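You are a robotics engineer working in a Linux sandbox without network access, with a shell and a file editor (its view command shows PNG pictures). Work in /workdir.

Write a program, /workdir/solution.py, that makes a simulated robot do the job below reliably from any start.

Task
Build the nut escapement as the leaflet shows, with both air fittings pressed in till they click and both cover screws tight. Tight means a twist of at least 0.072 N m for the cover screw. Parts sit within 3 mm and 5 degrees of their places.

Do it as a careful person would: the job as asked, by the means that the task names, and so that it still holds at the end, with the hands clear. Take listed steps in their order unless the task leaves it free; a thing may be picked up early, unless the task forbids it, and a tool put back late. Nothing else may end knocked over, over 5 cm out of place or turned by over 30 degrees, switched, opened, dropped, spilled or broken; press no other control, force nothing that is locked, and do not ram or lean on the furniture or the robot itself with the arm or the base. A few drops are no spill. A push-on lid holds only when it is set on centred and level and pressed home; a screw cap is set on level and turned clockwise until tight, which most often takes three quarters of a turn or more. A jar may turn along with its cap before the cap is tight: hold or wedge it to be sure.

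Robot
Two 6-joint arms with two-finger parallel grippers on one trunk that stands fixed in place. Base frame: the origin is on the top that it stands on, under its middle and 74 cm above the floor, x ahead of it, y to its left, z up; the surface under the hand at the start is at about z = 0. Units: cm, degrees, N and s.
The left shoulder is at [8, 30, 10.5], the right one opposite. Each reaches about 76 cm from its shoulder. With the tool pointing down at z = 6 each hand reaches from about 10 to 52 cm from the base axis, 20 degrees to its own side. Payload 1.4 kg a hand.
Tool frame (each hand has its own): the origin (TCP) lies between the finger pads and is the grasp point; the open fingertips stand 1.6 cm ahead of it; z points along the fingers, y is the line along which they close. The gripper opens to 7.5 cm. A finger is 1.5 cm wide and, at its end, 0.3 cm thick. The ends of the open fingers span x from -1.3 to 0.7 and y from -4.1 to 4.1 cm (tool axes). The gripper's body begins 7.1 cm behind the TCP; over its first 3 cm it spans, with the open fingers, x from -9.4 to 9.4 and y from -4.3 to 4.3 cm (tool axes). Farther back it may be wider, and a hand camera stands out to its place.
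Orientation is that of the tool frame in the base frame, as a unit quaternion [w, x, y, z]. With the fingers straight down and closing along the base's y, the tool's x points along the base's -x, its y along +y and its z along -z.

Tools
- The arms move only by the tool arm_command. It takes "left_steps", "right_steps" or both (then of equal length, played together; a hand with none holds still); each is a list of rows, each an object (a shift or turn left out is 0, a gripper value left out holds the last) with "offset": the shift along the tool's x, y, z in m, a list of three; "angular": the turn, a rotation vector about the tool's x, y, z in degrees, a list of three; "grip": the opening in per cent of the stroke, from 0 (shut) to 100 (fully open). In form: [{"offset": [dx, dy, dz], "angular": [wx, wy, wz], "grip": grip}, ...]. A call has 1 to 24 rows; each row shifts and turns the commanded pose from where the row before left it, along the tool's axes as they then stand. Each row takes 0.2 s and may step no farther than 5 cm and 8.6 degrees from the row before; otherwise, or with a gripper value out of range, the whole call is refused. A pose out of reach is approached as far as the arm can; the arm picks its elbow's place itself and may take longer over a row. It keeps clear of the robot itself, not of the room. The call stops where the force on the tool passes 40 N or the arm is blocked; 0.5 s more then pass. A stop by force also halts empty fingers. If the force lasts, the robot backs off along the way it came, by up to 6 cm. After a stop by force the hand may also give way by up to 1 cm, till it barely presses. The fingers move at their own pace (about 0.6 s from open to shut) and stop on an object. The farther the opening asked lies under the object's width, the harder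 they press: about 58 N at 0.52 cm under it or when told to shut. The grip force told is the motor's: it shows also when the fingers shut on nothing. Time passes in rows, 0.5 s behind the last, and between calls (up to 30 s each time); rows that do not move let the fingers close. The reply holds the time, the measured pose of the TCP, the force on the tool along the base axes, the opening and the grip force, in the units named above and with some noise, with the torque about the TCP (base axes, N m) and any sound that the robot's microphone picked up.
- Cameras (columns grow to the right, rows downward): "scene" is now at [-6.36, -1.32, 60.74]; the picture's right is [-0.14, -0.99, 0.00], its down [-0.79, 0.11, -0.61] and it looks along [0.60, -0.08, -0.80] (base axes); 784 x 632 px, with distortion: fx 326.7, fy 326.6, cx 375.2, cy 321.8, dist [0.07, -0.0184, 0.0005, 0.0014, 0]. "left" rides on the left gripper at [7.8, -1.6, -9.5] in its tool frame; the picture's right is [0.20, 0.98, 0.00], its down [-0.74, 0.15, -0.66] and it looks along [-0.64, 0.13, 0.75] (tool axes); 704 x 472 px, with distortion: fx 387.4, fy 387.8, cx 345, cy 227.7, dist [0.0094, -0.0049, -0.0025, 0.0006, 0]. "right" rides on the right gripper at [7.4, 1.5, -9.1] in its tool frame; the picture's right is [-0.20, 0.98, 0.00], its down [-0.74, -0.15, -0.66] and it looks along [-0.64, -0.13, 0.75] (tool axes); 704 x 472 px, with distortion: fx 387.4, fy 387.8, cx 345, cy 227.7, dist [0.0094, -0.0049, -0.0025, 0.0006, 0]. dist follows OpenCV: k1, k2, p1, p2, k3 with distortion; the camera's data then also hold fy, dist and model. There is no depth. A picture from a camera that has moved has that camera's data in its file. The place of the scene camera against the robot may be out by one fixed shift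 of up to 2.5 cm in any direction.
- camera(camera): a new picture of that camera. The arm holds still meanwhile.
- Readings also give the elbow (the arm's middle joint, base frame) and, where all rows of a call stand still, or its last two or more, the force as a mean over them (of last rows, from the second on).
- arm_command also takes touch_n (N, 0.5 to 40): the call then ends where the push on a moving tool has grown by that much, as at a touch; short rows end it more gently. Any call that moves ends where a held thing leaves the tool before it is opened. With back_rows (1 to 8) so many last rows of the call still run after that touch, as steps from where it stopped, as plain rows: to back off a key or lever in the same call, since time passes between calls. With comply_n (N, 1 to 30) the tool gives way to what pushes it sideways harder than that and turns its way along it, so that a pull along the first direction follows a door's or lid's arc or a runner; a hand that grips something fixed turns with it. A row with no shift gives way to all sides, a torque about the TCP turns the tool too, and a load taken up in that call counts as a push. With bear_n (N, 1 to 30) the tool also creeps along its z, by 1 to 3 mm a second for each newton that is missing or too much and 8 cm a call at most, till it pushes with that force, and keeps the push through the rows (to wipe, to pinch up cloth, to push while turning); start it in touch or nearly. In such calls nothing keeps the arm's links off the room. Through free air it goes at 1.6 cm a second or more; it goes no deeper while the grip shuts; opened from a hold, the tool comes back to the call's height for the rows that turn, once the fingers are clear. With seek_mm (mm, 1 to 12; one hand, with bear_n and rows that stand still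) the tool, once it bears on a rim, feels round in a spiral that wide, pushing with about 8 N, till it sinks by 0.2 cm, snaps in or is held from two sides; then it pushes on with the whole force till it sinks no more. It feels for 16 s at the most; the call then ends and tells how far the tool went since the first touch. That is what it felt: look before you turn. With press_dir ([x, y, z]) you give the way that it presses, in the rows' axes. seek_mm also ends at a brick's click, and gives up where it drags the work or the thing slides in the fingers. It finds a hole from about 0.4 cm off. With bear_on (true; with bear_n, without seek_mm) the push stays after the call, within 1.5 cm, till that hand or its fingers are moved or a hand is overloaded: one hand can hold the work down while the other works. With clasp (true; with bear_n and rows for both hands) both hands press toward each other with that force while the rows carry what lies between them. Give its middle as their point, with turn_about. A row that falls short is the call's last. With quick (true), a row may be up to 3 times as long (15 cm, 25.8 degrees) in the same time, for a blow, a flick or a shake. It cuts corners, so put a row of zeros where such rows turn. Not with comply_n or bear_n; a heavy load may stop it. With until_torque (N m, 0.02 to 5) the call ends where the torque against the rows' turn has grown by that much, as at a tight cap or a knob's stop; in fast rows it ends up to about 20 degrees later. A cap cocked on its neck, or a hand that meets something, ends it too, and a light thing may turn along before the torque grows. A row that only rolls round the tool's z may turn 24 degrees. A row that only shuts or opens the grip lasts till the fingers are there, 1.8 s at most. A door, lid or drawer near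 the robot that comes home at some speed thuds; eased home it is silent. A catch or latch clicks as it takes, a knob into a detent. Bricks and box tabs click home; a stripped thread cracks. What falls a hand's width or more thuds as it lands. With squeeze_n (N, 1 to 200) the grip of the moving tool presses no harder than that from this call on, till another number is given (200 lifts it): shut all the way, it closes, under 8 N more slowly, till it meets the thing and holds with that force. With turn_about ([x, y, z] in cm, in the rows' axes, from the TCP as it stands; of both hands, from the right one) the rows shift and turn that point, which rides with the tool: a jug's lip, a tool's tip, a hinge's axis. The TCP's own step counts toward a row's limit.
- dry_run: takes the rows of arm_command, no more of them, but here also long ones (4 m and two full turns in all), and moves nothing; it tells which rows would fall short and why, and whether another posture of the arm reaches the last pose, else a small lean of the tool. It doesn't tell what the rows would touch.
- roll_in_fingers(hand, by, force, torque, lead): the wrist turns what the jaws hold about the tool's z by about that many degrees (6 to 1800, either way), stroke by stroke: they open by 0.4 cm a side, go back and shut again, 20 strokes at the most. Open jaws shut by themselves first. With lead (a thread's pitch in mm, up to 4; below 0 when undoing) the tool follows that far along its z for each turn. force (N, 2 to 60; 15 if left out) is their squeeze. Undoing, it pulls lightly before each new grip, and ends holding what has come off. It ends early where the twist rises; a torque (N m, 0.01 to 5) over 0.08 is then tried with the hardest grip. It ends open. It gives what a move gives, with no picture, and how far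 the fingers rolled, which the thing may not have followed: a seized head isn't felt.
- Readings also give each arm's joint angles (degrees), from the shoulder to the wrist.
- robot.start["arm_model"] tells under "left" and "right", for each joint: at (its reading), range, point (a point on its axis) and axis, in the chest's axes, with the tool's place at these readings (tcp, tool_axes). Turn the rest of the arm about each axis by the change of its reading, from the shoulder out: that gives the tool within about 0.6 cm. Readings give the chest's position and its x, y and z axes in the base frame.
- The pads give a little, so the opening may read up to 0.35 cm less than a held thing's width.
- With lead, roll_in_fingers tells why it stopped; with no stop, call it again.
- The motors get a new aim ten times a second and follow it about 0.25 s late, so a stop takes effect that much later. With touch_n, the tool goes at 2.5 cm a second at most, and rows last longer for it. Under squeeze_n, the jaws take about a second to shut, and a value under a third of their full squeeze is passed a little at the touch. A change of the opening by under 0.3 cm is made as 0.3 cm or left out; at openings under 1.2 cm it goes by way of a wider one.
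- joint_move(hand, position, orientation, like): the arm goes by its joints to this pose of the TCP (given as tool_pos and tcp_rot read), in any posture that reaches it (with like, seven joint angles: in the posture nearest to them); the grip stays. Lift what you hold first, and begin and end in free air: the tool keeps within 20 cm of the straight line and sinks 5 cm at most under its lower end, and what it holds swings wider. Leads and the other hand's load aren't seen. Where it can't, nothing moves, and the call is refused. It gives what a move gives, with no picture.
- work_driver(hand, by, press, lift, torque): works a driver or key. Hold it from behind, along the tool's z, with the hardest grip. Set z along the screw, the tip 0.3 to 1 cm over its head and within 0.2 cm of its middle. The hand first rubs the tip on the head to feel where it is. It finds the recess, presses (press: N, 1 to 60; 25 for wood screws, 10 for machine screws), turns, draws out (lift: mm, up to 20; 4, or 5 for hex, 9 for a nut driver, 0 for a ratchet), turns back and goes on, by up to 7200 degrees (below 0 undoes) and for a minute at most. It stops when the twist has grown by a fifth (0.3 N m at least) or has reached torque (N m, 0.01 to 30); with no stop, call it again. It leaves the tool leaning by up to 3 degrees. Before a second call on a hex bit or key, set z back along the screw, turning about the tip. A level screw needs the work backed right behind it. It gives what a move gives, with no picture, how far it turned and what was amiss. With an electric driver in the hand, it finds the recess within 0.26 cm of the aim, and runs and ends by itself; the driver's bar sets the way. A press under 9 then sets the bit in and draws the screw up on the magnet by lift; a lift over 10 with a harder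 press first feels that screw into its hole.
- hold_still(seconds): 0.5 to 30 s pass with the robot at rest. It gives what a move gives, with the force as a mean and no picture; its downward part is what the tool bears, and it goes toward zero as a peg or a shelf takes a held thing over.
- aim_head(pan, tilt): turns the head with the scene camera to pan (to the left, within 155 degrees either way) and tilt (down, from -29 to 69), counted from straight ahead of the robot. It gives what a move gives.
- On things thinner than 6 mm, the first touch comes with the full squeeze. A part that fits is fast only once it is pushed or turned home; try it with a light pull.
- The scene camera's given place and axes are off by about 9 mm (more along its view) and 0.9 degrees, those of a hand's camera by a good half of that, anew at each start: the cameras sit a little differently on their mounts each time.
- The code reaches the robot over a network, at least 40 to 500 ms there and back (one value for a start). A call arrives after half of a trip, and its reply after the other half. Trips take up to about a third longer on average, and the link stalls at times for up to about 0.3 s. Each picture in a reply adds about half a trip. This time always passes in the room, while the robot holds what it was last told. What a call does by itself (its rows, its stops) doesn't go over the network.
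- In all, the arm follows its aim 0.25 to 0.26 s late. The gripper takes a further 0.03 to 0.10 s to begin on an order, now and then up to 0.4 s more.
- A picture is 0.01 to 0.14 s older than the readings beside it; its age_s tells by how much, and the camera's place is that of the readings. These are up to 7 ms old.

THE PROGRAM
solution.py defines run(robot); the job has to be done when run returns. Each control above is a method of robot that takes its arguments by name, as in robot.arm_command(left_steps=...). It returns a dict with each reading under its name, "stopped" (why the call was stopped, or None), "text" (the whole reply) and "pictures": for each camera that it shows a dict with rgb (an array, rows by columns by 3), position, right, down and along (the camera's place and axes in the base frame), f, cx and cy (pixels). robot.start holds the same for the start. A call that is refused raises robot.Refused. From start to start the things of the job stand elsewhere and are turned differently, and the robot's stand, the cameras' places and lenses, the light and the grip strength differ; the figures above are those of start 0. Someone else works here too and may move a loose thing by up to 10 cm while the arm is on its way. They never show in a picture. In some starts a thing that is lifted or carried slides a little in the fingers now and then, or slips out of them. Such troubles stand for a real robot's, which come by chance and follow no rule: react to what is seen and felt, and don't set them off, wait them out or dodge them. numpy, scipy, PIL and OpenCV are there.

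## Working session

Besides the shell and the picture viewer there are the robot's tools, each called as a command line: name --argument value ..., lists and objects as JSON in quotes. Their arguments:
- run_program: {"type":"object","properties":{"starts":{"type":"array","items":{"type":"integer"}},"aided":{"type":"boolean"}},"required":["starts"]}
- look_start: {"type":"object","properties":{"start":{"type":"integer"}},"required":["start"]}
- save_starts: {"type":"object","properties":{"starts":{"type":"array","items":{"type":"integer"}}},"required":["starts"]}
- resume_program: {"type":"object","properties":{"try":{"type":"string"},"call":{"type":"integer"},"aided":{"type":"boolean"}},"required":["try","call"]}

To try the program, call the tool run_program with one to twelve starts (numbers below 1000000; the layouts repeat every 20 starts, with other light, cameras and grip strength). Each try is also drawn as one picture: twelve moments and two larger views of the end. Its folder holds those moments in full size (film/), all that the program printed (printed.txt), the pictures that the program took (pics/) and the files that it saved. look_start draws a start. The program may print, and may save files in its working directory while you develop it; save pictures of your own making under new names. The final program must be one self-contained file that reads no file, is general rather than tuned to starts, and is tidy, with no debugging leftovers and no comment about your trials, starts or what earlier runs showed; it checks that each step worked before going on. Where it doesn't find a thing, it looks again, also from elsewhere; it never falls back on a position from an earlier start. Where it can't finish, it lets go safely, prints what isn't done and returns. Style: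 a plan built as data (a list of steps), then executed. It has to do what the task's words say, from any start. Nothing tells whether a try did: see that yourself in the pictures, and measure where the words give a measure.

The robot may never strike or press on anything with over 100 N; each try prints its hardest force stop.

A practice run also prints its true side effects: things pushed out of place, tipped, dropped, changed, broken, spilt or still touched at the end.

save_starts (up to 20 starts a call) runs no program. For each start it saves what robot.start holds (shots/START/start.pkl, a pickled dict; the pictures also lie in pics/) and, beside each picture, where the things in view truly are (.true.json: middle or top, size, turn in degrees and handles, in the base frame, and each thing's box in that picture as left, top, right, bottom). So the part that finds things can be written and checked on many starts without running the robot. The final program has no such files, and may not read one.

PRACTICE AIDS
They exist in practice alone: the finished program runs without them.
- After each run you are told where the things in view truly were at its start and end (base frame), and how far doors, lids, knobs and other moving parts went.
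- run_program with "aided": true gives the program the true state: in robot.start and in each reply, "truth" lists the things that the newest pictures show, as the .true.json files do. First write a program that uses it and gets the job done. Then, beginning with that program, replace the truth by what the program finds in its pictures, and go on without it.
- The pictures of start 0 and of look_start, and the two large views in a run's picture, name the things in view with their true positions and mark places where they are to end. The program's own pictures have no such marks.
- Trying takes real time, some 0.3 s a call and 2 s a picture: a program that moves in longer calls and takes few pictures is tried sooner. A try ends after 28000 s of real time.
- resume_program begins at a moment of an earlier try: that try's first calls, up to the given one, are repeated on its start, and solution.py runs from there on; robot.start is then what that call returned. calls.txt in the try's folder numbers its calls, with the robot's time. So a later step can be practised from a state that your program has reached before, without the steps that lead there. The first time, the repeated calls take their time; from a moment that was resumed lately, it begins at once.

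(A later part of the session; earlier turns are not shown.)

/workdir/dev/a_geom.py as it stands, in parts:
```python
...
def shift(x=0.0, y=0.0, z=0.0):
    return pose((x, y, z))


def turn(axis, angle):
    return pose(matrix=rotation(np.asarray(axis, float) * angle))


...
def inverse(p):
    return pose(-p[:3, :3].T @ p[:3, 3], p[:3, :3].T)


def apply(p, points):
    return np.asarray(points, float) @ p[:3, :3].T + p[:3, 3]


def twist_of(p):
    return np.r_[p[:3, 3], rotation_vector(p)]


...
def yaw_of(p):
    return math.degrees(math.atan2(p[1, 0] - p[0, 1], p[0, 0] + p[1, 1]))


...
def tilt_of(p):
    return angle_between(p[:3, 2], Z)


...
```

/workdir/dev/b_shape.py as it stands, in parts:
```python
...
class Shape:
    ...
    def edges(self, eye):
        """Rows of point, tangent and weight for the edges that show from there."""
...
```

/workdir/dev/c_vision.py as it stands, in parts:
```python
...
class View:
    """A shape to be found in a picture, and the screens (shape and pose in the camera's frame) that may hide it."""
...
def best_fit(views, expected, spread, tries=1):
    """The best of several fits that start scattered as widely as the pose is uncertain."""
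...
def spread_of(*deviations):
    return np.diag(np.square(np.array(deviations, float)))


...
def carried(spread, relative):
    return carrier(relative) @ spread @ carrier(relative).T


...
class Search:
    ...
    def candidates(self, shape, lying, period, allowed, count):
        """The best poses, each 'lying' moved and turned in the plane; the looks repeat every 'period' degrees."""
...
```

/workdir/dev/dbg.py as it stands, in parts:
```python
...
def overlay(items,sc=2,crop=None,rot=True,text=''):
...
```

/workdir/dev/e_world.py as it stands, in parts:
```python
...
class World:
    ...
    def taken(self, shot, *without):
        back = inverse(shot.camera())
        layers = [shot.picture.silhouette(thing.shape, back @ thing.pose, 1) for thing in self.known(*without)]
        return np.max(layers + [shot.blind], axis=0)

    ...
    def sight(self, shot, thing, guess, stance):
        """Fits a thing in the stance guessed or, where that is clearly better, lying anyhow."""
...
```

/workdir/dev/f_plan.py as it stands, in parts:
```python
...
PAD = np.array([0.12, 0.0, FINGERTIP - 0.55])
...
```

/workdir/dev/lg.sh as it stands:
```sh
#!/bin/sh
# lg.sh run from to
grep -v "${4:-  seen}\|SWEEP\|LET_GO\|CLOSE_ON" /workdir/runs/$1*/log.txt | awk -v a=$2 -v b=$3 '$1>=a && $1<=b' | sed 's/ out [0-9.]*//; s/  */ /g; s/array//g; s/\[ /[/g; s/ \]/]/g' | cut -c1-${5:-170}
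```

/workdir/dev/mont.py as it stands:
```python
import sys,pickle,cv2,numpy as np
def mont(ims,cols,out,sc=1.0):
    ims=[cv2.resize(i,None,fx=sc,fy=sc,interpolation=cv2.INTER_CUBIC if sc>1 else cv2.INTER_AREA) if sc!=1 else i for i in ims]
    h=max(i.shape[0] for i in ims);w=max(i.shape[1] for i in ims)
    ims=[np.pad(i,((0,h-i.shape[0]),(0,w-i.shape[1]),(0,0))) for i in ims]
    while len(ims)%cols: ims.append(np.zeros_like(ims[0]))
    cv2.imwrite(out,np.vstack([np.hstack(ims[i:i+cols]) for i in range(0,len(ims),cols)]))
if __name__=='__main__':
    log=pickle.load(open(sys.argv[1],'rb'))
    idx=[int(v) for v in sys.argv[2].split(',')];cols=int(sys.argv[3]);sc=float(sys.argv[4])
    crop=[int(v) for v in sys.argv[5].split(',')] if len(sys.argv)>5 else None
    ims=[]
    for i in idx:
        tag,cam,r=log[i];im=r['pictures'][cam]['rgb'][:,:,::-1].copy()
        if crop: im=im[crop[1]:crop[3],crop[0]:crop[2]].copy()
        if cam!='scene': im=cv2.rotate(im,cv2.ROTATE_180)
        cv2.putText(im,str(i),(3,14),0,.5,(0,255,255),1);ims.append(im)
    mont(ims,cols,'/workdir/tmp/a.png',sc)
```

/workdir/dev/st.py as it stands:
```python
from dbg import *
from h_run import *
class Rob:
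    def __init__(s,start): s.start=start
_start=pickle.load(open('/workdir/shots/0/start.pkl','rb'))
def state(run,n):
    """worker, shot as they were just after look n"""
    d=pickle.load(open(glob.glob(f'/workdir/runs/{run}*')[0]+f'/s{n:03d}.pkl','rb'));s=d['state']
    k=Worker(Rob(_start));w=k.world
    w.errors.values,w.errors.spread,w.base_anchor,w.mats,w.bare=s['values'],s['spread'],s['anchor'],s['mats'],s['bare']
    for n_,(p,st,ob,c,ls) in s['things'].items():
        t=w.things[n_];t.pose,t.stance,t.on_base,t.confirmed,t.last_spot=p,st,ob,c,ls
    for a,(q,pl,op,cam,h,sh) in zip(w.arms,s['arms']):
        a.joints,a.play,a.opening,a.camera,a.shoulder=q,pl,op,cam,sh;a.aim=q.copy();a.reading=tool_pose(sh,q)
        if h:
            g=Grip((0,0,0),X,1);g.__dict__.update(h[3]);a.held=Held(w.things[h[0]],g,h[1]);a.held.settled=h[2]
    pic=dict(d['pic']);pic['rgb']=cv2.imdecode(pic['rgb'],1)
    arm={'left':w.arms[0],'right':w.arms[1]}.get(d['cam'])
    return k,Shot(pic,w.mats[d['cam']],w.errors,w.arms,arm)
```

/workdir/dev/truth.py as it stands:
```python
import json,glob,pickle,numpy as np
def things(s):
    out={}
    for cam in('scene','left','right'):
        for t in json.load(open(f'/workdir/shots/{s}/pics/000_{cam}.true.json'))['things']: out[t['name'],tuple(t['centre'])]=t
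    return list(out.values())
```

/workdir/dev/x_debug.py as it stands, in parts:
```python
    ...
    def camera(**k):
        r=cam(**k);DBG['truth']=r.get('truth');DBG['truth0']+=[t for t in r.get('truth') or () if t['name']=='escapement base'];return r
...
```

run_program --starts '[20,23,28,25,27]' --aided true

```text
start 20: the program ran to its end; ended at 407 s after 249 calls; force stops 0; side effects: none; picture: runs/019_start20/film.png
truly, at the start (base frame, cm): brass wear plate middle [17.9, 16.2, 1.6], turned -98.0 degrees; track rail middle [24.3, 15.3, 1.7], turned -98.0 degrees; track rail middle [28.9, 14.7, 1.7], turned -98.0 degrees; amber cover middle [42.0, 30.3, 0.9], turned -54.0 degrees; white shuttle middle [19.1, 2.0, 1.4], turned 161.0 degrees; red guide middle [23.4, -27.8, 0.9], turned 132.0 degrees; air cylinder middle [26.1, -44.0, 1.4], turned -31.0 degrees; orange sensor middle [44.5, -17.3, 2.6], turned -162.0 degrees; air fitting middle [21.3, -20.1, 0.6], turned 36.0 degrees; air fitting middle [53.6, -32.5, 0.6], turned -136.0 degrees; cover screw middle [45.5, -25.2, 2.4], turned -88.0 degrees; cover screw middle [45.6, -29.6, 2.4], turned -88.0 degrees; fitting stand middle [38.0, -31.5, 1.2], turned -90.0 degrees; screw holder middle [45.6, -27.4, 1.3], turned -88.0 degrees; cover rest middle [38.3, 21.3, 0.6], turned -100.0 degrees; plate rest middle [22.4, 15.6, 0.6], turned -98.0 degrees
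truly, at the end (base frame, cm): brass wear plate middle [17.9, 16.2, 1.6], turned -98.0 degrees; track rail middle [24.3, 15.3, 1.7], turned -98.0 degrees; track rail middle [28.9, 14.7, 1.7], turned -98.0 degrees; amber cover middle [42.0, 30.3, 0.9], turned -54.0 degrees; white shuttle middle [19.1, 2.0, 1.4], turned 161.0 degrees; red guide middle [23.4, -27.8, 0.9], turned 132.0 degrees; air cylinder middle [36.1, -12.3, 3.2], turned -90.0 degrees; orange sensor middle [44.5, -17.3, 2.6], turned -162.0 degrees; air fitting middle [36.2, -12.3, 5.3], turned 88.0 degrees; air fitting middle [38.8, -12.3, 5.3], turned -108.0 degrees; cover screw middle [45.5, -25.2, 2.4], turned -88.0 degrees; cover screw middle [45.6, -29.6, 2.4], turned -88.0 degrees; fitting stand middle [38.0, -31.5, 1.2], turned -90.0 degrees; screw holder middle [45.6, -27.4, 1.3], turned -88.0 degrees; plate rest middle [22.4, 15.6, 0.6], turned -98.0 degrees; cover rest middle [38.3, 21.3, 0.6], turned -100.0 degrees
Setback: the first fitting doesn't click.
Setback: the second fitting doesn't click.
fitted 3 pics 42 cpu 69

start 23: the program ran to its end; ended at 379 s after 234 calls; force stops 0; side effects: none; picture: runs/019_start23/film.png
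truly, at the start (base frame, cm): brass wear plate middle [22.8, 27.0, 1.6], turned -53.0 degrees; track rail middle [28.0, 30.9, 1.7], turned -53.0 degrees; track rail middle [31.6, 33.7, 1.7], turned -53.0 degrees; amber cover middle [53.4, 36.1, 0.9], turned 6.0 degrees; white shuttle middle [29.6, -23.6, 1.4], turned -112.0 degrees; red guide middle [44.4, -13.8, 0.9], turned 175.0 degrees; air cylinder middle [18.5, -19.9, 1.4], turned -57.0 degrees; orange sensor middle [27.4, -13.6, 2.6], turned 86.0 degrees; air fitting middle [24.6, -29.2, 0.6], turned 54.0 degrees; air fitting middle [50.4, -15.0, 0.6], turned -171.0 degrees; cover screw middle [45.7, -21.6, 2.4], turned -103.0 degrees; cover screw middle [44.7, -25.9, 2.4], turned -103.0 degrees; screw holder middle [45.2, -23.7, 1.3], turned -103.0 degrees; fitting stand middle [38.0, -21.5, 1.2], turned -90.0 degrees; cover rest middle [48.8, 28.6, 0.6], turned -77.0 degrees; plate rest middle [26.4, 29.7, 0.6], turned -53.0 degrees
truly, at the end (base frame, cm): brass wear plate middle [22.8, 27.0, 1.6], turned -53.0 degrees; track rail middle [28.0, 30.9, 1.7], turned -53.0 degrees; track rail middle [31.6, 33.7, 1.7], turned -53.0 degrees; amber cover middle [53.4, 36.1, 0.9], turned 6.0 degrees; white shuttle middle [29.6, -23.6, 1.4], turned -112.0 degrees; red guide middle [44.4, -13.8, 0.9], turned 175.0 degrees; air cylinder middle [36.1, -2.3, 3.2], turned -90.0 degrees; orange sensor middle [27.4, -13.6, 2.6], turned 86.0 degrees; air fitting middle [36.2, -2.3, 5.3], turned -23.0 degrees; air fitting middle [38.9, -2.3, 5.3], turned -104.0 degrees; cover screw middle [44.7, -25.9, 2.4], turned -103.0 degrees; plate rest middle [26.4, 29.7, 0.6], turned -53.0 degrees; fitting stand middle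 [38.0, -21.5, 1.2], turned -90.0 degrees; screw holder middle [45.2, -23.7, 1.3], turned -103.0 degrees; cover rest middle [48.8, 28.6, 0.6], turned -77.0 degrees
Setback: the first fitting doesn't click.
Setback: the second fitting doesn't click.
fitted 3 pics 42 cpu 63

start 28: the program ran to its end; ended at 405 s after 212 calls; force stops 0; side effects: none; picture: runs/019_start28/film.png
truly, at the start (base frame, cm): brass wear plate middle [20.7, 23.1, 1.6], turned -104.0 degrees; track rail middle [27.0, 21.5, 1.7], turned -104.0 degrees; track rail middle [31.5, 20.4, 1.7], turned -104.0 degrees; amber cover middle [53.8, 37.3, 0.9], turned 88.0 degrees; white shuttle middle [28.3, -38.9, 1.4], turned -85.0 degrees; red guide middle [14.0, 0.9, 0.9], turned 147.0 degrees; air cylinder middle [13.0, -13.3, 1.4], turned 137.0 degrees; orange sensor middle [54.9, -25.3, 2.6], turned -100.0 degrees; air fitting middle [20.0, -6.8, 0.6], turned 45.0 degrees; air fitting middle [31.1, -26.4, 0.6], turned -165.0 degrees; cover screw middle [45.7, -12.9, 2.4], turned -84.0 degrees; cover screw middle [46.1, -17.3, 2.4], turned -84.0 degrees; fitting stand middle [38.0, -21.5, 1.2], turned -90.0 degrees; cover rest middle [48.1, 29.2, 0.6], turned -126.0 degrees; screw holder middle [45.9, -15.1, 1.3], turned -84.0 degrees; plate rest middle [25.1, 22.0, 0.6], turned -104.0 degrees
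truly, at the end (base frame, cm): brass wear plate middle [20.7, 23.1, 1.6], turned -104.0 degrees; track rail middle [27.0, 21.5, 1.7], turned -104.0 degrees; track rail middle [31.5, 20.4, 1.7], turned -104.0 degrees; amber cover middle [53.8, 37.3, 0.9], turned 88.0 degrees; white shuttle middle [28.3, -38.9, 1.4], turned -85.0 degrees; red guide middle [14.0, 0.9, 0.9], turned 147.0 degrees; air cylinder middle [36.1, -2.3, 3.2], turned -89.0 degrees; orange sensor middle [54.9, -25.3, 2.6], turned -100.0 degrees; air fitting middle [36.2, -2.3, 5.3], turned -170.0 degrees; air fitting middle [37.1, -7.2, 2.4], turned -26.0 degrees; cover screw middle [45.7, -12.9, 2.4], turned -84.0 degrees; plate rest middle [25.1, 22.0, 0.6], turned -104.0 degrees; fitting stand middle [38.0, -21.5, 1.2], turned -90.0 degrees; cover rest middle [48.1, 29.2, 0.6], turned -126.0 degrees; screw holder middle [45.9, -15.1, 1.3], turned -84.0 degrees
Setback: the first fitting doesn't click.
Setback: the second fitting doesn't sit in its place.
Not done: second fitting.
fitted 2 pics 38 cpu 62

start 25: the program ran to its end; ended at 212 s after 114 calls; force stops 0; side effects: none; picture: runs/019_start25/film.png
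truly, at the start (base frame, cm): brass wear plate middle [19.1, 8.3, 1.6], turned -72.0 degrees; track rail middle [25.2, 10.3, 1.7], turned -72.0 degrees; track rail middle [29.6, 11.7, 1.7], turned -72.0 degrees; amber cover middle [50.1, 24.4, 0.9], turned 18.0 degrees; white shuttle middle [27.5, -27.8, 1.4], turned -136.0 degrees; red guide middle [30.5, -42.6, 0.9], turned -137.0 degrees; air cylinder middle [13.1, -14.9, 1.4], turned -142.0 degrees; orange sensor middle [19.3, -19.5, 2.6], turned -12.0 degrees; air fitting middle [44.3, -35.7, 0.6], turned 81.0 degrees; air fitting middle [19.5, -34.8, 0.6], turned -42.0 degrees; cover screw middle [45.8, -26.0, 2.4], turned -85.0 degrees; cover screw middle [46.2, -30.3, 2.4], turned -85.0 degrees; fitting stand middle [38.0, -31.5, 1.2], turned -90.0 degrees; screw holder middle [46.0, -28.1, 1.3], turned -85.0 degrees; cover rest middle [46.5, 15.5, 0.6], turned -90.0 degrees; bench screwdriver middle [45.5, -10.6, 1.5], turned -90.0 degrees
truly, at the end (base frame, cm): brass wear plate middle [29.5, -5.0, 2.2], turned -90.0 degrees; track rail middle [25.2, 10.3, 1.7], turned -72.0 degrees; track rail middle [27.8, -5.0, 3.1], turned -90.0 degrees; amber cover middle [50.1, 24.4, 0.9], turned 18.0 degrees; white shuttle middle [27.5, -27.8, 1.4], turned -136.0 degrees; red guide middle [30.5, -42.6, 0.9], turned -137.0 degrees; air cylinder middle [13.1, -14.9, 1.4], turned -142.0 degrees; orange sensor middle [19.3, -19.5, 2.6], turned -12.0 degrees; air fitting middle [44.3, -35.7, 0.6], turned 81.0 degrees; air fitting middle [19.5, -34.8, 0.6], turned -42.0 degrees; cover screw middle [45.8, -26.0, 2.4], turned -85.0 degrees; cover screw middle [46.2, -30.3, 2.4], turned -85.0 degrees; fitting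 stand middle [38.0, -31.5, 1.2], turned -90.0 degrees; screw holder middle [46.0, -28.1, 1.3], turned -85.0 degrees; plate rest middle [23.3, 9.7, 0.6], turned -72.0 degrees; cover rest middle [46.5, 15.5, 0.6], turned -90.0 degrees
Setback: no grasp fits the second rail where it lies.
Not done: second rail, cover, first screw, second screw.
fitted 2 pics 27 cpu 44

start 27: the program ran to its end; ended at 409 s after 175 calls; force stops 0; side effects: none; picture: runs/019_start27/film.png
truly, at the start (base frame, cm): brass wear plate middle [20.5, 20.9, 1.6], turned -62.0 degrees; track rail middle [26.3, 24.0, 1.7], turned -62.0 degrees; track rail middle [30.3, 26.2, 1.7], turned -62.0 degrees; amber cover middle [46.6, 25.8, 1.8], turned -86.0 degrees; white shuttle middle [30.9, -26.8, 1.4], turned 5.0 degrees; red guide middle [19.1, -19.8, 0.9], turned 115.0 degrees; air cylinder middle [30.8, -41.8, 1.4], turned -34.0 degrees; orange sensor middle [26.3, -17.7, 2.6], turned -139.0 degrees; air fitting middle [51.3, -31.4, 0.6], turned 15.0 degrees; air fitting middle [23.8, -25.4, 0.6], turned -168.0 degrees; cover screw middle [47.8, -21.4, 2.4], turned -87.0 degrees; cover screw middle [48.0, -25.8, 2.4], turned -87.0 degrees; fitting stand middle [38.0, -26.5, 1.2], turned -90.0 degrees; cover rest middle [42.8, 21.5, 0.6], turned -90.0 degrees; screw holder middle [47.9, -23.6, 1.3], turned -87.0 degrees; plate rest middle [24.5, 23.1, 0.6], turned -62.0 degrees
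truly, at the end (base frame, cm): brass wear plate middle [29.5, 0.0, 2.2], turned -90.0 degrees; track rail middle [31.1, 0.0, 3.1], turned -90.0 degrees; track rail middle [27.8, 0.0, 3.1], turned -90.0 degrees; amber cover middle [46.6, 25.8, 1.8], turned -86.0 degrees; white shuttle middle [30.9, -26.8, 1.4], turned 5.0 degrees; red guide middle [19.1, -19.8, 0.9], turned 115.0 degrees; air cylinder middle [30.8, -41.8, 1.4], turned -34.0 degrees; orange sensor middle [26.3, -17.7, 2.6], turned -139.0 degrees; air fitting middle [51.3, -31.4, 0.6], turned 15.0 degrees; air fitting middle [23.8, -25.4, 0.6], turned -168.0 degrees; plate rest middle [24.5, 23.1, 0.6], turned -62.0 degrees; fitting stand middle [38.0, -26.5, 1.2], turned -90.0 degrees; cover rest middle [42.8, 21.5, 0.6], turned -90.0 degrees; screw holder middle [47.9, -23.6, 1.3], turned -87.0 degrees
Setback: the cover is nowhere to be seen.
Not done: cover, first screw, second screw.
fitted 3 pics 46 cpu 100
```

```bash
cd /workdir/dev; for s in 20 23 28; do sh lg.sh 019_start$s 0 600 '  seen\|  base\|trim\|host\|forget\|plan' 130 | awk '/PRESS_IN/{f=1} f' | grep -v "ENTER\|RECOVER\|SET_DOWN\|closed" | sed 's/lag.*F/F/; s/first fitting\|second fitting/fit/'; echo; done | head -120
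```

```text
(no output)
```

```bash
cd /workdir/dev; for s in 20 28; do sh lg.sh 019_start$s 135 600 '  seen\|  base\|trim\|host\|forget\|plan' 130 | grep -v "ENTER\|RECOVER\|SET_DOWN\|closed" | sed 's/lag.*F/F/; s/first fitting\|second fitting/fit/'; echo; done | head -120
```

```text
 139.7 #19 SITS cylinder True [0.05 0.06 0.01 -0.06 0.05 0.03] sup 0.93
 162.8 #22 held fit [0.08 -0.04 0.04 0.06 -0.39 -0.08] sup 0.82 n 93 open 1.06 true err [0.35 -0.12 -0.26] tilt 87.8/88
 206.4 #25 held fit [-0.05 0.07 -0.06 0.04 -0.23 0.21] sup 0.85 n 51 open 1.06 true err [0.21 0.13 -0.19] tilt 11.2/13
 213.9 #26 held fit [-0.05 0.06 -0.06 0.04 -0.23 0.16] sup 0.81 n 50 open 1.06 true err [0.16 0.03 -0.19] tilt 10.9/13
 223.3 #26 height 0.55 off [0.07 0.17 0.55 10.99 0.07 0.01] F [-2.7 1. 1.1]
 225.1 #26 height 0.58 off [0.04 -0.26 0.58 10.88 0.06 0.17] F [7. -3.3 -0.9]
 227.4 #26 height 0.35 off [-0.03 -0.07 0.35 0.09 -0.13 -0.27] F [-0.4 0. 2.]
 237.9 #26 height 0.51 off [-0.01 0.17 0.51 11.69 0.41 0.21] F [-0.2 0.6 1.5]
 239.7 #26 height 0.32 off [-0.06 -0.05 0.32 11.26 0.57 0.2] F [0.3 0. 3.]
 242.1 #26 height -0.05 off [-0.13 -0.02 -0.05 0.59 -0.03 -0.07] F [0.2 -0.8 2.1]
 247.1 #27 SITS fit True [-0.03 -0.01 0. 0. -0.05 6.96] sup 0.92
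 260.8 #28 press 4 [0.17 0.13 0.28 0.18 -0.7 0.31] [-0.5 -0.5 7.3]
 262.3 #28 press 10 [0.27 0.16 0.39 0.25 -0.94 0.2] [1.4 -0.6 12.2]
 263.9 #28 press 15 [0.39 0.2 0.52 0.48 -1.22 0.35] [1.6 -1. 16.4]
 265.4 #28 press 20 [0.56 0.27 0.73 0.59 -1.62 -0.01] [1.2 0.1 22.2]
 267.0 #28 press 26 [0.74 0.34 1.12 0.95 -2.37 0.13] [1.1 0. 25.9]
 268.6 #28 press 32 [0.8 0.36 1.29 1.06 -2.62 0.34] [3. 3. 32.3]
 271.7 #28 SETBACK the fit doesn't click
 275.2 #29 SITS fit True [-0.1 0.08 0.01 -0.14 -0.13 -3.09] sup 0.90
 304.1 #32 held fit [0. 0. -0. 0. 0. 0.] sup 0.71 n 84 open 1.14 true err [0.09 0.32 0.13] tilt 89.9/88
 345.4 #37 held fit [-0.07 -0.04 -0.05 -0.04 0.24 -0.14] sup 0.90 n 38 open 1.06 true err [0.01 -0.12 -0.38] tilt 10.6/
 351.6 #38 held fit [-0.07 -0.04 -0.05 -0.02 0.2 -0.1] sup 0.92 n 38 open 1.06 true err [0.01 -0.05 -0.28] tilt 10.5/13
 354.2 #39 held fit [-0.07 -0.04 -0.05 -0.02 0.28 -0.11] sup 0.91 n 38 open 1.06 true err [-0.01 0.06 -0.28] tilt 10.4/
 356.4 #39 height 0.46 off [0.09 0.19 0.46 10.52 -0.75 -0.5] F [-1.6 0.5 2.7]
 358.2 #39 height 0.52 off [-0.12 -0.24 0.52 10.42 0.19 -0.22] F [-4.4 -1.4 -0.5]
 360.4 #39 height 0.47 off [-0.15 -0.24 0.47 -1.17 0.28 -0.17] F [-0.3 0.4 3.6]
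 367.3 #39 height 0.41 off [0.17 0.17 0.41 11.29 -0.67 0.85] F [-4.9 -0.9 0.8]
 369.1 #39 height 0.29 off [0.13 -0.11 0.29 10.75 -0.23 -0.22] F [3.6 -1.9 -0.2]
 371.4 #39 height -0.14 off [0.17 -0.02 -0.14 0.17 -0.34 0.03] F [0. 0.3 1.2]
 376.1 #40 SITS fit True [-0.02 0.03 -0. -0.05 -0.04 -4.72] sup 0.95
 388.0 #41 press 4 [0.27 -0.03 0.33 -0.24 -0.68 -0.33] [1.9 1. 9.]
 389.6 #41 press 10 [0.37 -0.04 0.48 -0.21 -0.97 -0.21] [0.5 -1. 12.6]
 391.1 #41 press 15 [0.52 0.01 0.66 0.07 -1.38 -0.3] [0.2 -0.2 15.7]
 392.7 #41 press 20 [0.64 0.04 0.78 0.01 -1.78 -0.3] [-0.3 2. 21.5]
 394.3 #41 press 26 [0.92 0.13 1.19 0.28 -2.68 -0.11] [-0.2 1.7 26.1]
 395.8 #41 press 32 [1.04 0.16 1.47 0.52 -3.22 -0.1] [0.9 0.6 30.6]
 399.0 #41 SETBACK the fit doesn't click
 402.5 #42 SITS fit True [-0.07 -0.01 0.01 -0.03 -0.13 -2.93] sup 0.85

 139.9 #16 height 0.12 off [-0.06 0.04 0.12 -0.65 0.4 0.21] F [-3.6 2.9 -2.3]
 141.0 #16 height 0.09 off [-0.03 0.09 0.09 0.19 -0.22 0.01] F [5.5 -4.4 1.5]
 146.2 #17 SITS cylinder True [-0.03 -0. -0.01 0.01 -0.06 -0.1] sup 0.91
 183.3 #20 held fit [-0.05 -0.05 -0.02 -0.21 1.08 -0.22] sup 0.85 n 76 open 1.07 true err [0.15 -0.2 -0.28] tilt 86.7/88
 223.5 #23 held fit [-0.04 0.04 -0.02 0.11 0.69 0.26] sup 0.86 n 51 open 1.07 true err [-0.24 -0.01 -0.15] tilt 10.7/14
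 230.8 #24 held fit [-0.04 0.04 -0.03 0.06 0.32 0.18] sup 0.74 n 52 open 1.07 true err [-0.01 0.11 -0.18] tilt 11.4/14
 234.0 #25 held fit [-0.02 0.04 -0.03 0.13 1.43 0.35] sup 0.82 n 46 open 1.07 true err [0.07 0.08 -0.16] tilt 10.0/13
 238.1 #25 height 0.63 off [0.08 0.12 0.63 10.72 -0.86 -0.] F [-2.1 6.3 -0.2]
 240.2 #25 height 0.40 off [0.02 -0.14 0.4 11.02 0.19 -0.09] F [1.4 -6.7 0.2]
 242.8 #25 height 0.09 off [0.05 -0.1 0.09 0.17 -0.04 0.09] F [-1.2 6.8 -1.1]
 248.5 #26 SITS fit True [-0.05 0.05 0. -0.08 -0.07 -3.57] sup 0.90
 270.2 #27 press 4 [0.17 0.19 0.27 0.07 -0.6 -0.48] [2.2 0.8 8.6]
 271.9 #27 press 10 [0.25 0.24 0.41 0.2 -0.83 -0.49] [-1. 1.2 12.9]
 273.6 #27 press 15 [0.31 0.31 0.54 0.38 -1.01 -0.49] [0.3 2.1 18.3]
 275.3 #27 press 20 [0.43 0.42 0.71 0.64 -1.27 -0.47] [-0.1 1.5 23.]
 277.0 #27 press 26 [0.53 0.52 1.05 1.09 -1.76 -0.52] [-1.6 0.6 25.1]
 278.8 #27 press 32 [0.57 0.56 1.3 1.35 -2.04 -0.56] [0.1 2.4 31.7]
 282.2 #27 SETBACK the fit doesn't click
 286.0 #28 SITS fit True [-0.01 -0.07 0. 0.09 -0.06 -3.57] sup 0.82
 315.2 #31 held fit [-0.07 -0.04 -0.04 0.01 1.48 -0.23] sup 0.64 n 80 open 1.13 true err [-0.1 -0.12 -0.18] tilt 89.3/8
 359.8 #34 held fit [-0.04 0.02 -0.02 0.06 -0.34 0.13] sup 0.81 n 44 open 1.1 true err [-0.12 -0.03 -0.27] tilt 11.5/12
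 363.1 #35 held fit [-0.08 0.04 0.23 0.07 9.25 0.17] sup 0.88 n 34 open 1.1 true err [0.22 -0.05 -0.27] tilt 1.7/12
 374.0 #36 held fit [-0.09 0.05 0.24 0.07 8.94 0.19] sup 0.88 n 32 open 1.1 true err [0.09 -0.1 -0.65] tilt 11.4/21
 378.1 #36 height 0.60 off [0.04 0.15 0.6 11.74 0.28 0.28] F [-2.9 1.5 0.6]
 380.2 #36 height 0.65 off [0.16 -0.25 0.65 11.13 -0.47 -0.05] F [6.7 -2. 0.6]
 382.8 #36 height 0.32 off [0.22 0.01 0.32 -0.11 -0.76 0.19] F [-2. 0. 1.2]
 387.1 #37 SITS fit False
 387.1 #37 SETBACK the fit doesn't sit in its place
 399.2 #38 SITS fit False
```

```bash
cd /workdir/dev; sh lg.sh 019_start25 0 600 '  base\|trim\|host\|height\|held' 150 | grep -i "rail\|rest\|SETB" | tail -14; sh lg.sh 019_start27 0 600 '  base\|trim\|host\|height\|held' 150 | grep "cover" | head -20; grep -h "seen first fitting\|seen second fitting" /workdir/runs/019_start2[08]/log.txt | cut -c1-120 | head -50
```

```text
 84.0 #13 seen second rail [25.79 10.68 1.69] yaw 108 tilt 0 sup 0.93 in 0.84 vis 0.67 
 116.3 #16 seen first rail [30.25 11.94 1.68] yaw 109 tilt 0 sup 0.92 in 0.86 vis 0.95 
 116.3 #16 seen second rail [25.89 10.49 1.69] yaw 109 tilt 0 sup 0.93 in 0.82 vis 0.74 
 116.3 #16 seen plate rest [24.23 10.03 0.41] yaw 109 tilt 1 sup 0.76 in 0.96 vis 0.39 
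 151.7 #21 plan first rail ('left', ([0. , 0. , 0.5]), 'tilt 10', ([-39., 10., 114., 48., 6., 35.])) True None
 162.1 #22 seen first rail [30.22 11.94 1.67] yaw 109 tilt 0 sup 0.92 in 0.99 vis 0.81 
 162.1 #22 seen second rail [25.8 10.34 1.57] yaw 109 tilt 7 sup 0.96 in 1.00 vis 0.59 loose
 162.1 #22 seen cover rest [47.06 15.92 0.59] yaw 90 tilt 0 sup 0.85 in 0.89 vis 0.55 
 162.1 #22 plan first rail ('left', ([0. , 0. , 0.5]), 'tilt 10', ([-39., 10., 114., 48., 5., 35.])) True None
 164.9 #23 seen first rail [30.28 11.91 1.7] yaw 109 tilt 0 sup 0.91 in 0.95 vis 0.91 
 169.4 #23 forget first rail
 201.7 #27 SITS first rail True [0.02 0.04 0.01 -0.07 0.06 -0.25] sup 0.92
 201.7 #27 plan second rail None True None
 201.7 #27 SETBACK no grasp fits the second rail where it lies
 57.4 #11 seen cover rest [42.73 21.13 0.51] yaw 90 tilt 0 sup 0.91 in 0.81 vis 1.00 
 107.1 #15 seen cover rest [42.97 21.1 0.13] yaw 91 tilt 2 sup 0.89 in 0.93 vis 0.88 loose
 335.8 #38 seen cover rest [42.88 21.06 0.55] yaw 90 tilt 0 sup 0.87 in 0.95 vis 0.84 
 345.1 #40 seen cover rest [42.95 21.37 0.53] yaw 91 tilt 0 sup 0.88 in 0.87 vis 1.00 
 400.0 #46 seen cover rest [43. 21.39 0.55] yaw 91 tilt 0 sup 0.91 in 0.78 vis 0.61 
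 400.0 #46 SETBACK the cover is nowhere to be seen
  53.7 #11   seen first fitting [ 20.28 -20.54   0.55] yaw -59 tilt 88 sup 0.90 in 0.85 out 0.99 vis 1.00 
  53.7 #11   seen second fitting [ 52.48 -33.38   0.58] yaw 141 tilt 88 sup 0.91 in 0.78 out 1.00 vis 0.95 
  94.8 #14   seen first fitting [ 19.86 -20.03   0.53] yaw -56 tilt 88 sup 0.83 in 0.89 out 0.99 vis 0.71 
 145.5 #20   seen first fitting [ 19.85 -20.41   0.52] yaw -55 tilt 88 sup 0.88 in 0.91 out 1.00 vis 1.00 
 152.3 #21   seen first fitting [ 19.97 -20.46   0.51] yaw -56 tilt 88 sup 0.91 in 0.98 out 0.99 vis 1.00 
 182.2 #23   seen first fitting [14.51 -8.47  0.53] yaw -79 tilt 88 sup 0.73 in 0.89 out 0.99 vis 1.00 
 187.2 #24   seen first fitting [14.5  -8.58  0.51] yaw -77 tilt 88 sup 0.76 in 0.83 out 0.99 vis 1.00 
 281.0 #30   seen second fitting [ 52.94 -32.94   0.42] yaw 133 tilt 88 sup 0.90 in 0.93 out 0.99 vis 1.00 
 286.6 #31   seen second fitting [ 52.83 -33.31   0.45] yaw 132 tilt 88 sup 0.90 in 0.96 out 0.99 vis 1.00 
 323.1 #34   seen second fitting [ 44.7  -52.95   0.59] yaw 161 tilt 88 sup 0.75 in 0.77 out 0.99 vis 1.00 
 328.1 #35   seen second fitting [ 44.41 -53.34   0.61] yaw 167 tilt 88 sup 0.67 in 0.89 out 0.99 vis 0.45 
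 331.7 #36   seen second fitting [ 44.39 -53.24   0.56] yaw 162 tilt 88 sup 0.78 in 0.79 out 0.96 vis 1.00 
  54.3 #11   seen first fitting [19.4  -6.71  0.57] yaw -40 tilt 88 sup 0.85 in 0.76 out 0.99 vis 1.00 
  54.3 #11   seen second fitting [ 30.74 -26.3    0.56] yaw 107 tilt 88 sup 0.80 in 0.75 out 0.99 vis 1.00 
 160.3 #18   seen first fitting [19.26 -6.82  0.5 ] yaw -45 tilt 88 sup 0.85 in 0.92 out 0.99 vis 1.00 
 167.5 #19   seen first fitting [19.27 -6.7   0.47] yaw -45 tilt 88 sup 0.87 in 0.95 out 0.99 vis 1.00 
 202.2 #21   seen first fitting [ 26.33 -16.68   0.53] yaw -119 tilt 88 sup 0.70 in 0.88 out 0.99 vis 1.00 
 202.2 #21   seen second fitting [ 31.   -26.05   0.5 ] yaw 103 tilt 88 sup 0.81 in 0.84 out 0.99 vis 1.00 
 208.2 #22   seen first fitting [ 26.11 -16.84   0.46] yaw -119 tilt 88 sup 0.73 in 0.81 out 0.99 vis 1.00 
 292.4 #29   seen second fitting [ 30.41 -26.02   0.6 ] yaw 105 tilt 88 sup 0.81 in 0.86 out 0.99 vis 1.00 
 296.9 #30   seen second fitting [ 30.44 -26.13   0.52] yaw 105 tilt 88 sup 0.76 in 0.91 out 0.99 vis 1.00 
 338.4 #32   seen second fitting [ 27.99 -17.     0.58] yaw -139 tilt 88 sup 0.62 in 0.94 out 0.99 vis 0.64 
 342.3 #33   seen second fitting [ 28.1  -17.27   0.5 ] yaw -140 tilt 88 sup 0.75 in 0.84 out 0.99 vis 1.00 
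```

```bash
cd /workdir/dev; python3 - <<'EOF'
import cv2,numpy as np
from mont import mont
a=cv2.imread('/workdir/runs/019_start25/o022.jpg');b=cv2.imread('/workdir/runs/019_start27/o038.jpg');c=cv2.imread('/workdir/runs/019_start27/o040.jpg');d=cv2.imread('/workdir/runs/019_start27/o011.jpg')[400:1000,200:1100]
mont([a,b,c,cv2.resize(d,(1408,944))],2,'/workdir/tmp/a.png',0.5)
EOF
```

```text
(no output)
```

View /workdir/tmp/a.png

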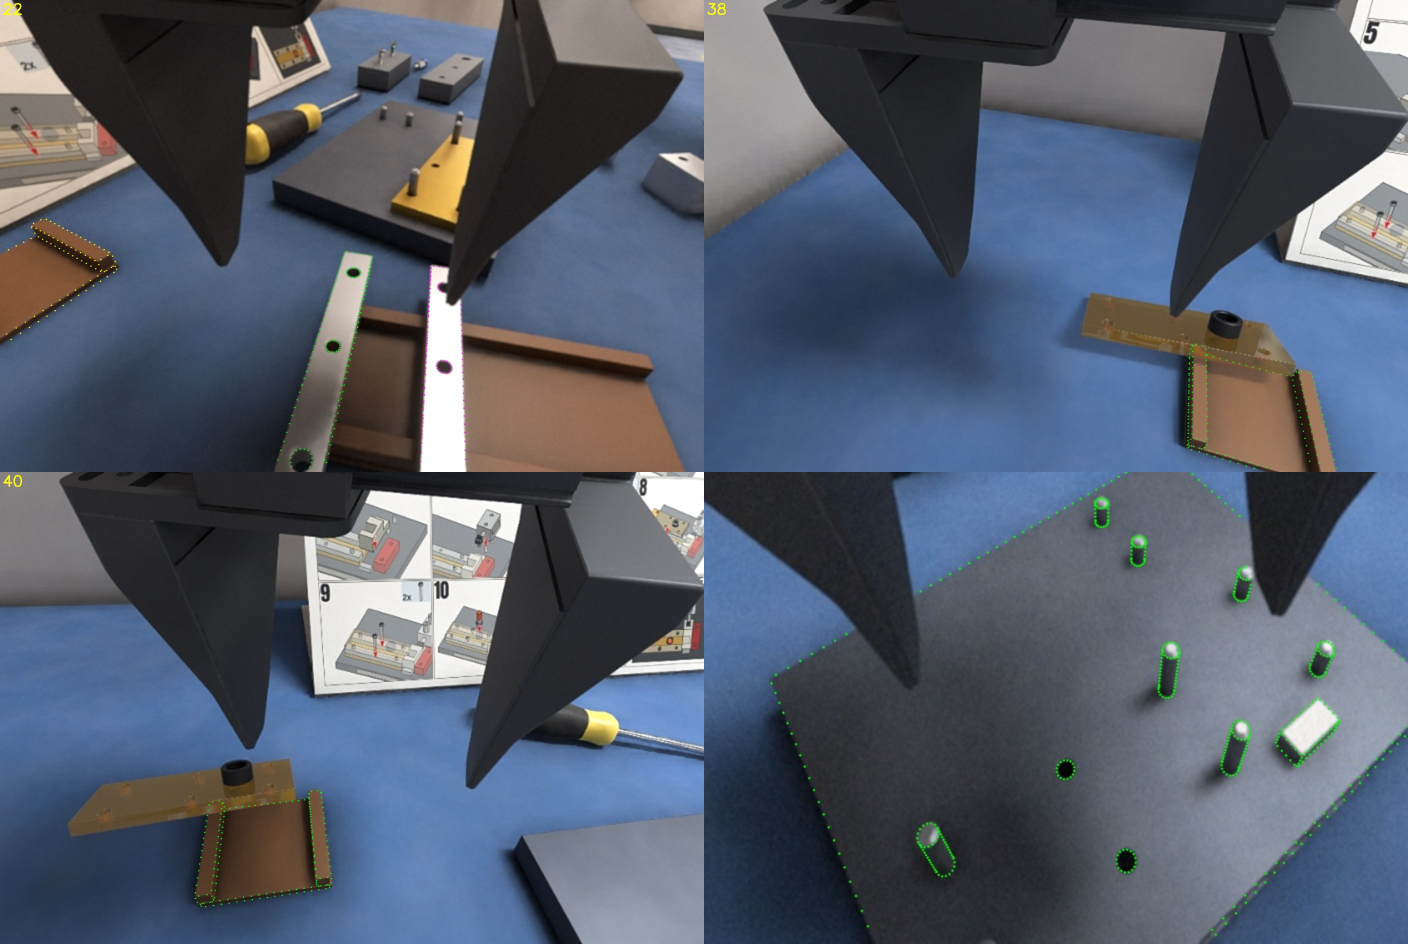

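```bash
cd /workdir/dev; cat dbg.py | head -20; cat > t30.py <<'EOF'
from st import *
import sys
for n in (38,40,46):
    k,sh=state('019_start27',n);w=k.world;th=w.things['cover']
    search=Search(sh.picture, sh.camera(), w.taken(sh, th), sh.blind)
    for st in list(th.stances)+th.odd_stances:
        t0=time.time()
        for g in search.candidates(th.shape,st,360,w.on_table,4)[:2]:
            s=w.sight(sh,th,g,None if 3<tilt_of(st)<80 else st)
            print(n,'%.0f'%tilt_of(st),apply(g,th.shape.middle).round(1),'%.0f'%yaw_of(g),'->',apply(s.pose,th.shape.middle).round(1),'%.0f %.0f'%(yaw_of(s.pose),tilt_of(s.pose)),'sup %.2f in %.2f out %.2f vis %.2f sc %.2f'%(s.match.support,s.inner,s.outer,s.match.in_sight,s.score),'%.1fs'%(time.time()-t0))
EOF
python3 t30.py; python3 -c "
from truth import *
print([t for t in things(7) if 'cover' in t['name']])"
```

```text
from c_vision import *
from mont import mont
import pickle,glob,time
np.set_printoptions(suppress=True,linewidth=220,precision=2)
def overlay(items,sc=2,crop=None,rot=True,text=''):
    pic=items[0][0].picture
    im=cv2.resize(pic.rgb[:,:,::-1],None,fx=sc,fy=sc,interpolation=cv2.INTER_CUBIC);U=[]
    for k,(view,T) in enumerate(items):
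        if T is None: continue
        uv=view.edges(T)[2];U.append(uv)
        for u in uv:
            c=((u+.5)*sc-.5);cv2.circle(im,(int(c[0]*16),int(c[1]*16)),11,[(0,255,0),(255,0,255),(0,255,255),(255,255,0)][k%4],-1,cv2.LINE_AA,4)
    if crop is not None:
        if np.isscalar(crop):
            c=(U[0].min(0)+U[0].max(0))/2 if U and len(U[0]) else pic.centre;h,w=pic.rgb.shape[:2]
            x0=int(np.clip(c[0]-crop/2,0,w-crop));y0=int(np.clip(c[1]-crop/2,0,h-crop));crop=(x0,y0,x0+crop,y0+crop)
        im=im[int(crop[1]*sc):int(crop[3]*sc),int(crop[0]*sc):int(crop[2]*sc)]
    im=cv2.rotate(im,cv2.ROTATE_180) if rot and pic.size[0]==704 else im.copy()
    cv2.putText(im,text,(3,14),0,.5,(0,255,255),1);return im
38 0 [47.3 25.4  0.9] -78 -> [46.7 25.8  0.9] -84 0 sup 0.37 in 0.50 out 0.90 vis 0.87 sc 0.47 1.1s
38 0 [46.7 26.1  0.9] 94 -> [47.  25.9  0.5] 96 1 sup 0.32 in 0.44 out 0.88 vis 0.86 sc 0.43 1.2s
38 0 [45.9 25.6  2.1] -81 -> [45.9 25.8  1.8] -80 1 sup 0.37 in 0.47 out 0.97 vis 0.93 sc 0.47 0.6s
38 0 [45.8 25.9  2.1] 96 -> [45.5 25.7  1.8] 96 1 sup 0.41 in 0.38 out 0.97 vis 0.93 sc 0.47 0.6s
38 11 [45.8 26.1  2. ] -96 -> [46.4 25.8  1.9] -86 23 sup 0.85 in 0.73 out 0.98 vis 0.93 sc 0.82 0.8s
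38 11 [45.8 26.1  2. ] 103 -> [46.4 25.8  1.9] 94 23 sup 0.70 in 0.59 out 0.98 vis 0.93 sc 0.70 1.0s
38 11 [45.9 25.8  2. ] -73 -> [46.4 25.8  1.9] -86 23 sup 0.84 in 0.73 out 0.98 vis 0.93 sc 0.82 0.7s
38 11 [45.8 26.1  2. ] 81 -> [46.4 25.8  1.9] 94 23 sup 0.69 in 0.60 out 0.98 vis 0.93 sc 0.70 0.9s
38 22 [44.9 26.1  3.1] -113 -> [46.4 25.8  1.9] -87 23 sup 0.82 in 0.74 out 0.98 vis 0.93 sc 0.81 0.8s
38 22 [45.4 24.7  3.1] 123 -> [46.5 25.1  1.7] 123 30 sup 0.49 in 0.62 out 0.81 vis 0.90 sc 0.57 1.0s
38 22 [45.3 25.   3.1] -51 -> [45.6 25.5  2.6] -65 24 sup 0.58 in 0.70 out 0.98 vis 0.93 sc 0.67 0.7s
38 22 [43.8 23.1  3.1] 0 -> [43.9 23.3  3.2] -1 22 sup 0.49 in 0.30 out 0.82 vis 0.93 sc 0.47 0.7s
38 15 [46.6 26.   1.5] 98 -> [46.4 25.8  1.9] 94 23 sup 0.69 in 0.60 out 0.98 vis 0.93 sc 0.70 0.6s
38 15 [47.  25.8  1.5] -90 -> [46.4 25.8  1.9] -86 23 sup 0.85 in 0.74 out 0.98 vis 0.93 sc 0.83 0.8s
38 15 [46.7 25.5  1.5] -83 -> [46.4 25.8  1.9] -86 23 sup 0.85 in 0.73 out 0.98 vis 0.93 sc 0.82 0.6s
38 15 [45.6 26.4  1.5] -80 -> [46.4 25.8  1.9] -86 23 sup 0.85 in 0.73 out 0.98 vis 0.93 sc 0.82 0.8s
40 0 [47.1 25.7  0.9] -83 -> [47.1 25.7  0.8] -89 0 sup 0.37 in 0.46 out 0.96 vis 0.91 sc 0.47 0.9s
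40 0 [47.1 25.7  0.9] 90 -> [47.3 25.7  0.9] 95 0 sup 0.36 in 0.41 out 0.86 vis 0.91 sc 0.44 1.0s
40 0 [46.  25.6  2.1] -85 -> [46.4 25.6  1.9] -85 1 sup 0.41 in 0.42 out 0.97 vis 0.98 sc 0.48 0.5s
40 0 [46.  25.6  2.1] 95 -> [46.4 25.7  1.9] 95 1 sup 0.35 in 0.37 out 0.97 vis 0.98 sc 0.43 0.5s
40 11 [46.1 25.3  2. ] -92 -> [46.4 25.7  1.9] -85 23 sup 0.80 in 0.61 out 0.98 vis 1.00 sc 0.76 0.6s
40 11 [45.7 26.6  2. ] -95 -> [46.1 26.9  1.7] -96 16 sup 0.44 in 0.44 out 0.52 vis 1.00 sc 0.45 0.7s
40 11 [46.1 25.3  2. ] -78 -> [46.4 25.7  1.9] -85 23 sup 0.80 in 0.61 out 0.98 vis 1.00 sc 0.76 0.6s
40 11 [44.7 21.7  2. ] 7 -> [44.7 21.7  1.1] 7 10 sup 0.44 in 0.20 out 0.88 vis 0.96 sc 0.41 0.6s
40 22 [43.8 21.5  3.1] -170 -> [45.  21.7  1.7] -171 18 sup 0.39 in 0.25 out 0.85 vis 0.99 sc 0.40 0.5s
40 22 [44.9 26.8  3.1] -110 -> [45.3 27.4  2.5] -105 23 sup 0.42 in 0.43 out 0.90 vis 1.00 sc 0.48 0.5s
40 22 [44.3 21.5  3.1] 10 -> [44.8 21.4  2.3] 9 24 sup 0.41 in 0.26 out 0.81 vis 1.00 sc 0.41 0.4s
40 22 [45.1 24.9  3.1] -50 -> [45.8 25.5  2.5] -66 24 sup 0.47 in 0.56 out 0.98 vis 1.00 sc 0.56 0.6s
40 15 [46.6 25.7  1.5] 96 -> [46.4 25.7  1.9] 94 23 sup 0.68 in 0.53 out 0.98 vis 1.00 sc 0.67 0.6s
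40 15 [47.2 25.8  1.5] -88 -> [46.4 25.7  1.9] -85 23 sup 0.80 in 0.62 out 0.98 vis 1.00 sc 0.76 0.7s
40 15 [46.9 25.8  1.5] -88 -> [46.4 25.7  1.9] -85 23 sup 0.80 in 0.61 out 0.98 vis 1.00 sc 0.76 0.6s
40 15 [46.7 23.8  1.5] -88 -> [46.9 24.1  1.2] -83 18 sup 0.37 in 0.45 out 0.93 vis 0.98 sc 0.47 0.6s
46 0 [45.6 24.   0.9] 83 -> [45.5 24.3  0.9] 82 0 sup 0.34 in 0.24 out 0.95 vis 0.45 sc 0.38 0.6s
46 0 [49.6 22.2  0.9] -32 -> [49.9 21.6  0.9] -31 0 sup 0.43 in 0.25 out 0.83 vis 0.06 sc 0.42 0.7s
46 0 [44.4 22.8  2.1] -167 -> [44.4 22.6  2. ] -168 0 sup 0.48 in 0.03 out 0.87 vis 0.20 sc 0.38 0.2s
46 0 [43.4 22.6  2.1] 18 -> [43.6 22.3  2.1] 21 0 sup 0.50 in 0.03 out 0.98 vis 0.17 sc 0.41 0.2s
46 11 [46.8 23.6  2. ] -100 -> [47.4 23.5  1.7] -96 22 sup 0.47 in 0.24 out 0.97 vis 0.33 sc 0.46 0.2s
46 11 [43.5 22.6  2. ] -167 -> [43.2 22.3  2.4] -173 9 sup 0.52 in 0.04 out 0.83 vis 0.20 sc 0.40 0.3s
46 11 [46.5 24.3  2. ] 100 -> [46.6 24.4  1.8] 100 10 sup 0.37 in 0.40 out 0.92 vis 0.44 sc 0.44 0.2s
46 11 [45.1 24.7  2. ] 53 -> [45.6 24.3  1.7] 50 22 sup 0.42 in 0.43 out 0.96 vis 0.37 sc 0.49 0.3s
46 22 [45.3 24.4  3.1] -114 -> [45.6 23.8  2.8] -118 25 sup 0.54 in 0.26 out 0.96 vis 0.28 sc 0.50 0.2s
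46 22 [44.8 22.8  3.1] 161 -> [44.9 22.2  2.5] 161 32 sup 0.57 in 0.41 out 0.96 vis 0.14 sc 0.56 0.3s
46 22 [43.8 24.4  3.1] 42 -> [43.8 24.   3.1] 42 23 sup 0.45 in 0.41 out 0.95 vis 0.40 sc 0.50 0.2s
46 22 [44.7 25.9  3.1] 67 -> [44.8 26.3  2.6] 60 26 sup 0.41 in 0.44 out 0.98 vis 0.56 sc 0.49 0.2s
46 15 [46.  25.7  1.5] 90 -> [45.8 25.6  1. ] 90 25 sup 0.52 in 0.39 out 0.98 vis 0.57 sc 0.53 0.4s
46 15 [46.1 24.4  1.5] 90 -> [46.5 24.5  0.5] 90 29 sup 0.49 in 0.65 out 0.97 vis 0.44 sc 0.60 0.5s
46 15 [46.  25.7  1.5] -90 -> [46.4 25.7  1.7] -86 23 sup 0.84 in 0.17 out 0.98 vis 0.39 sc 0.64 0.3s
46 15 [46.1 24.4  1.5] -90 -> [46.6 24.6  1.7] -85 23 sup 0.59 in 0.14 out 0.94 vis 0.33 sc 0.49 0.3s
[{'name': 'amber cover', 'centre': [46.6, 25.8, 1.8], 'size': [12.0, 4.8, 1.8], 'yaw': -86.0, 'tilt': 23, 'foot_top_z': [0.0, 3.6]}, {'name': 'cover screw', 'centre': [47.8, -21.4, 2.4], 'size': [0.9, 0.9, 3.9], 'yaw': -87.0, 'tilt': 0, 'foot_top_z': [0.4, 4.3]}, {'name': 'cover screw', 'centre': [48.0, -25.8, 2.4], 'size': [0.9, 0.9, 3.9], 'yaw': -87.0, 'tilt': 0, 'foot_top_z': [0.4, 4.3], 'box': [414, 215, 430, 242]}, {'name': 'cover rest', 'centre': [42.8, 21.5, 0.6], 'size': [7.0, 6.0, 1.2], 'yaw': -90.0, 'tilt': 0, 'foot_top_z': [0.0, 1.2]}]
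```

```bash
cd /workdir/dev; cat > t31.py <<'EOF'
from st import *
ims=[]
for run,n in [('019_start20',26),('019_start20',38),('019_start28',24),('019_start28',35),('019_start20',22),('019_start28',31)]:
    k,sh=state(run,n);arm=sh.arm;h=arm.held;back=inverse(arm.camera);v=View(sh.picture,h.thing.shape,sh.screens[:1]);res=[]
    for roll in (0,10,20,30,40,50):
        s0=h.settled@turn(Z,roll)
        m=best_fit([v],back@s0,carried(spread_of(.2,.05,.2,.7,2.5,.7),shift(*-PAD)@s0),3)
        res.append((m.support,roll,m));
    print(run,n,' '.join('%d:%.2f'%(r[1],r[0]) for r in res),twist_of(inverse(h.settled)@arm.camera@max(res,key=lambda r:r[0])[2].seen))
    m=max(res,key=lambda r:r[0])[2]
    a=overlay([(v,m.seen)],4,90);v2=overlay([(v,m.seen),],4,90);c=(v.edges(m.seen)[2].min(0)+v.edges(m.seen)[2].max(0))/2;x0,y0=(c-45).astype(int)
    raw=cv2.rotate(cv2.resize(sh.picture.rgb[y0:y0+90,x0:x0+90,::-1],None,fx=4,fy=4,interpolation=cv2.INTER_CUBIC),cv2.ROTATE_180)
    ims+=[cv2.convertScaleAbs(raw,alpha=1.5),a]
mont(ims,4,'/workdir/tmp/a.png',1)
EOF
python3 t31.py
```

```text
019_start20 26 0:0.84 10:0.79 20:0.85 30:0.83 40:0.82 50:0.84 [-0.07  0.15  0.07  1.26 -0.19 20.02]
019_start20 38 0:0.91 10:0.91 20:0.94 30:0.94 40:0.94 50:0.92 [ 0.04  0.15  0.08  0.86 -0.15 30.06]
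019_start28 24 0:0.77 10:0.79 20:0.83 30:0.85 40:0.85 50:0.80 [-0.06  0.08  0.09  0.13  0.01 30.14]
019_start28 35 0:0.76 10:0.82 20:0.80 30:0.80 40:0.82 50:0.82 [-0.05  0.07 -0.03  0.83 -0.25 40.08]
019_start20 22 0:0.82 10:0.82 20:0.89 30:0.85 40:0.85 50:0.85 [ 0.04 -0.05  0.07  0.1   0.15 20.05]
019_start28 31 0:0.64 10:0.67 20:0.67 30:0.67 40:0.75 50:0.76 [-0.04  0.09  0.08  2.07 -0.29 49.69]
```

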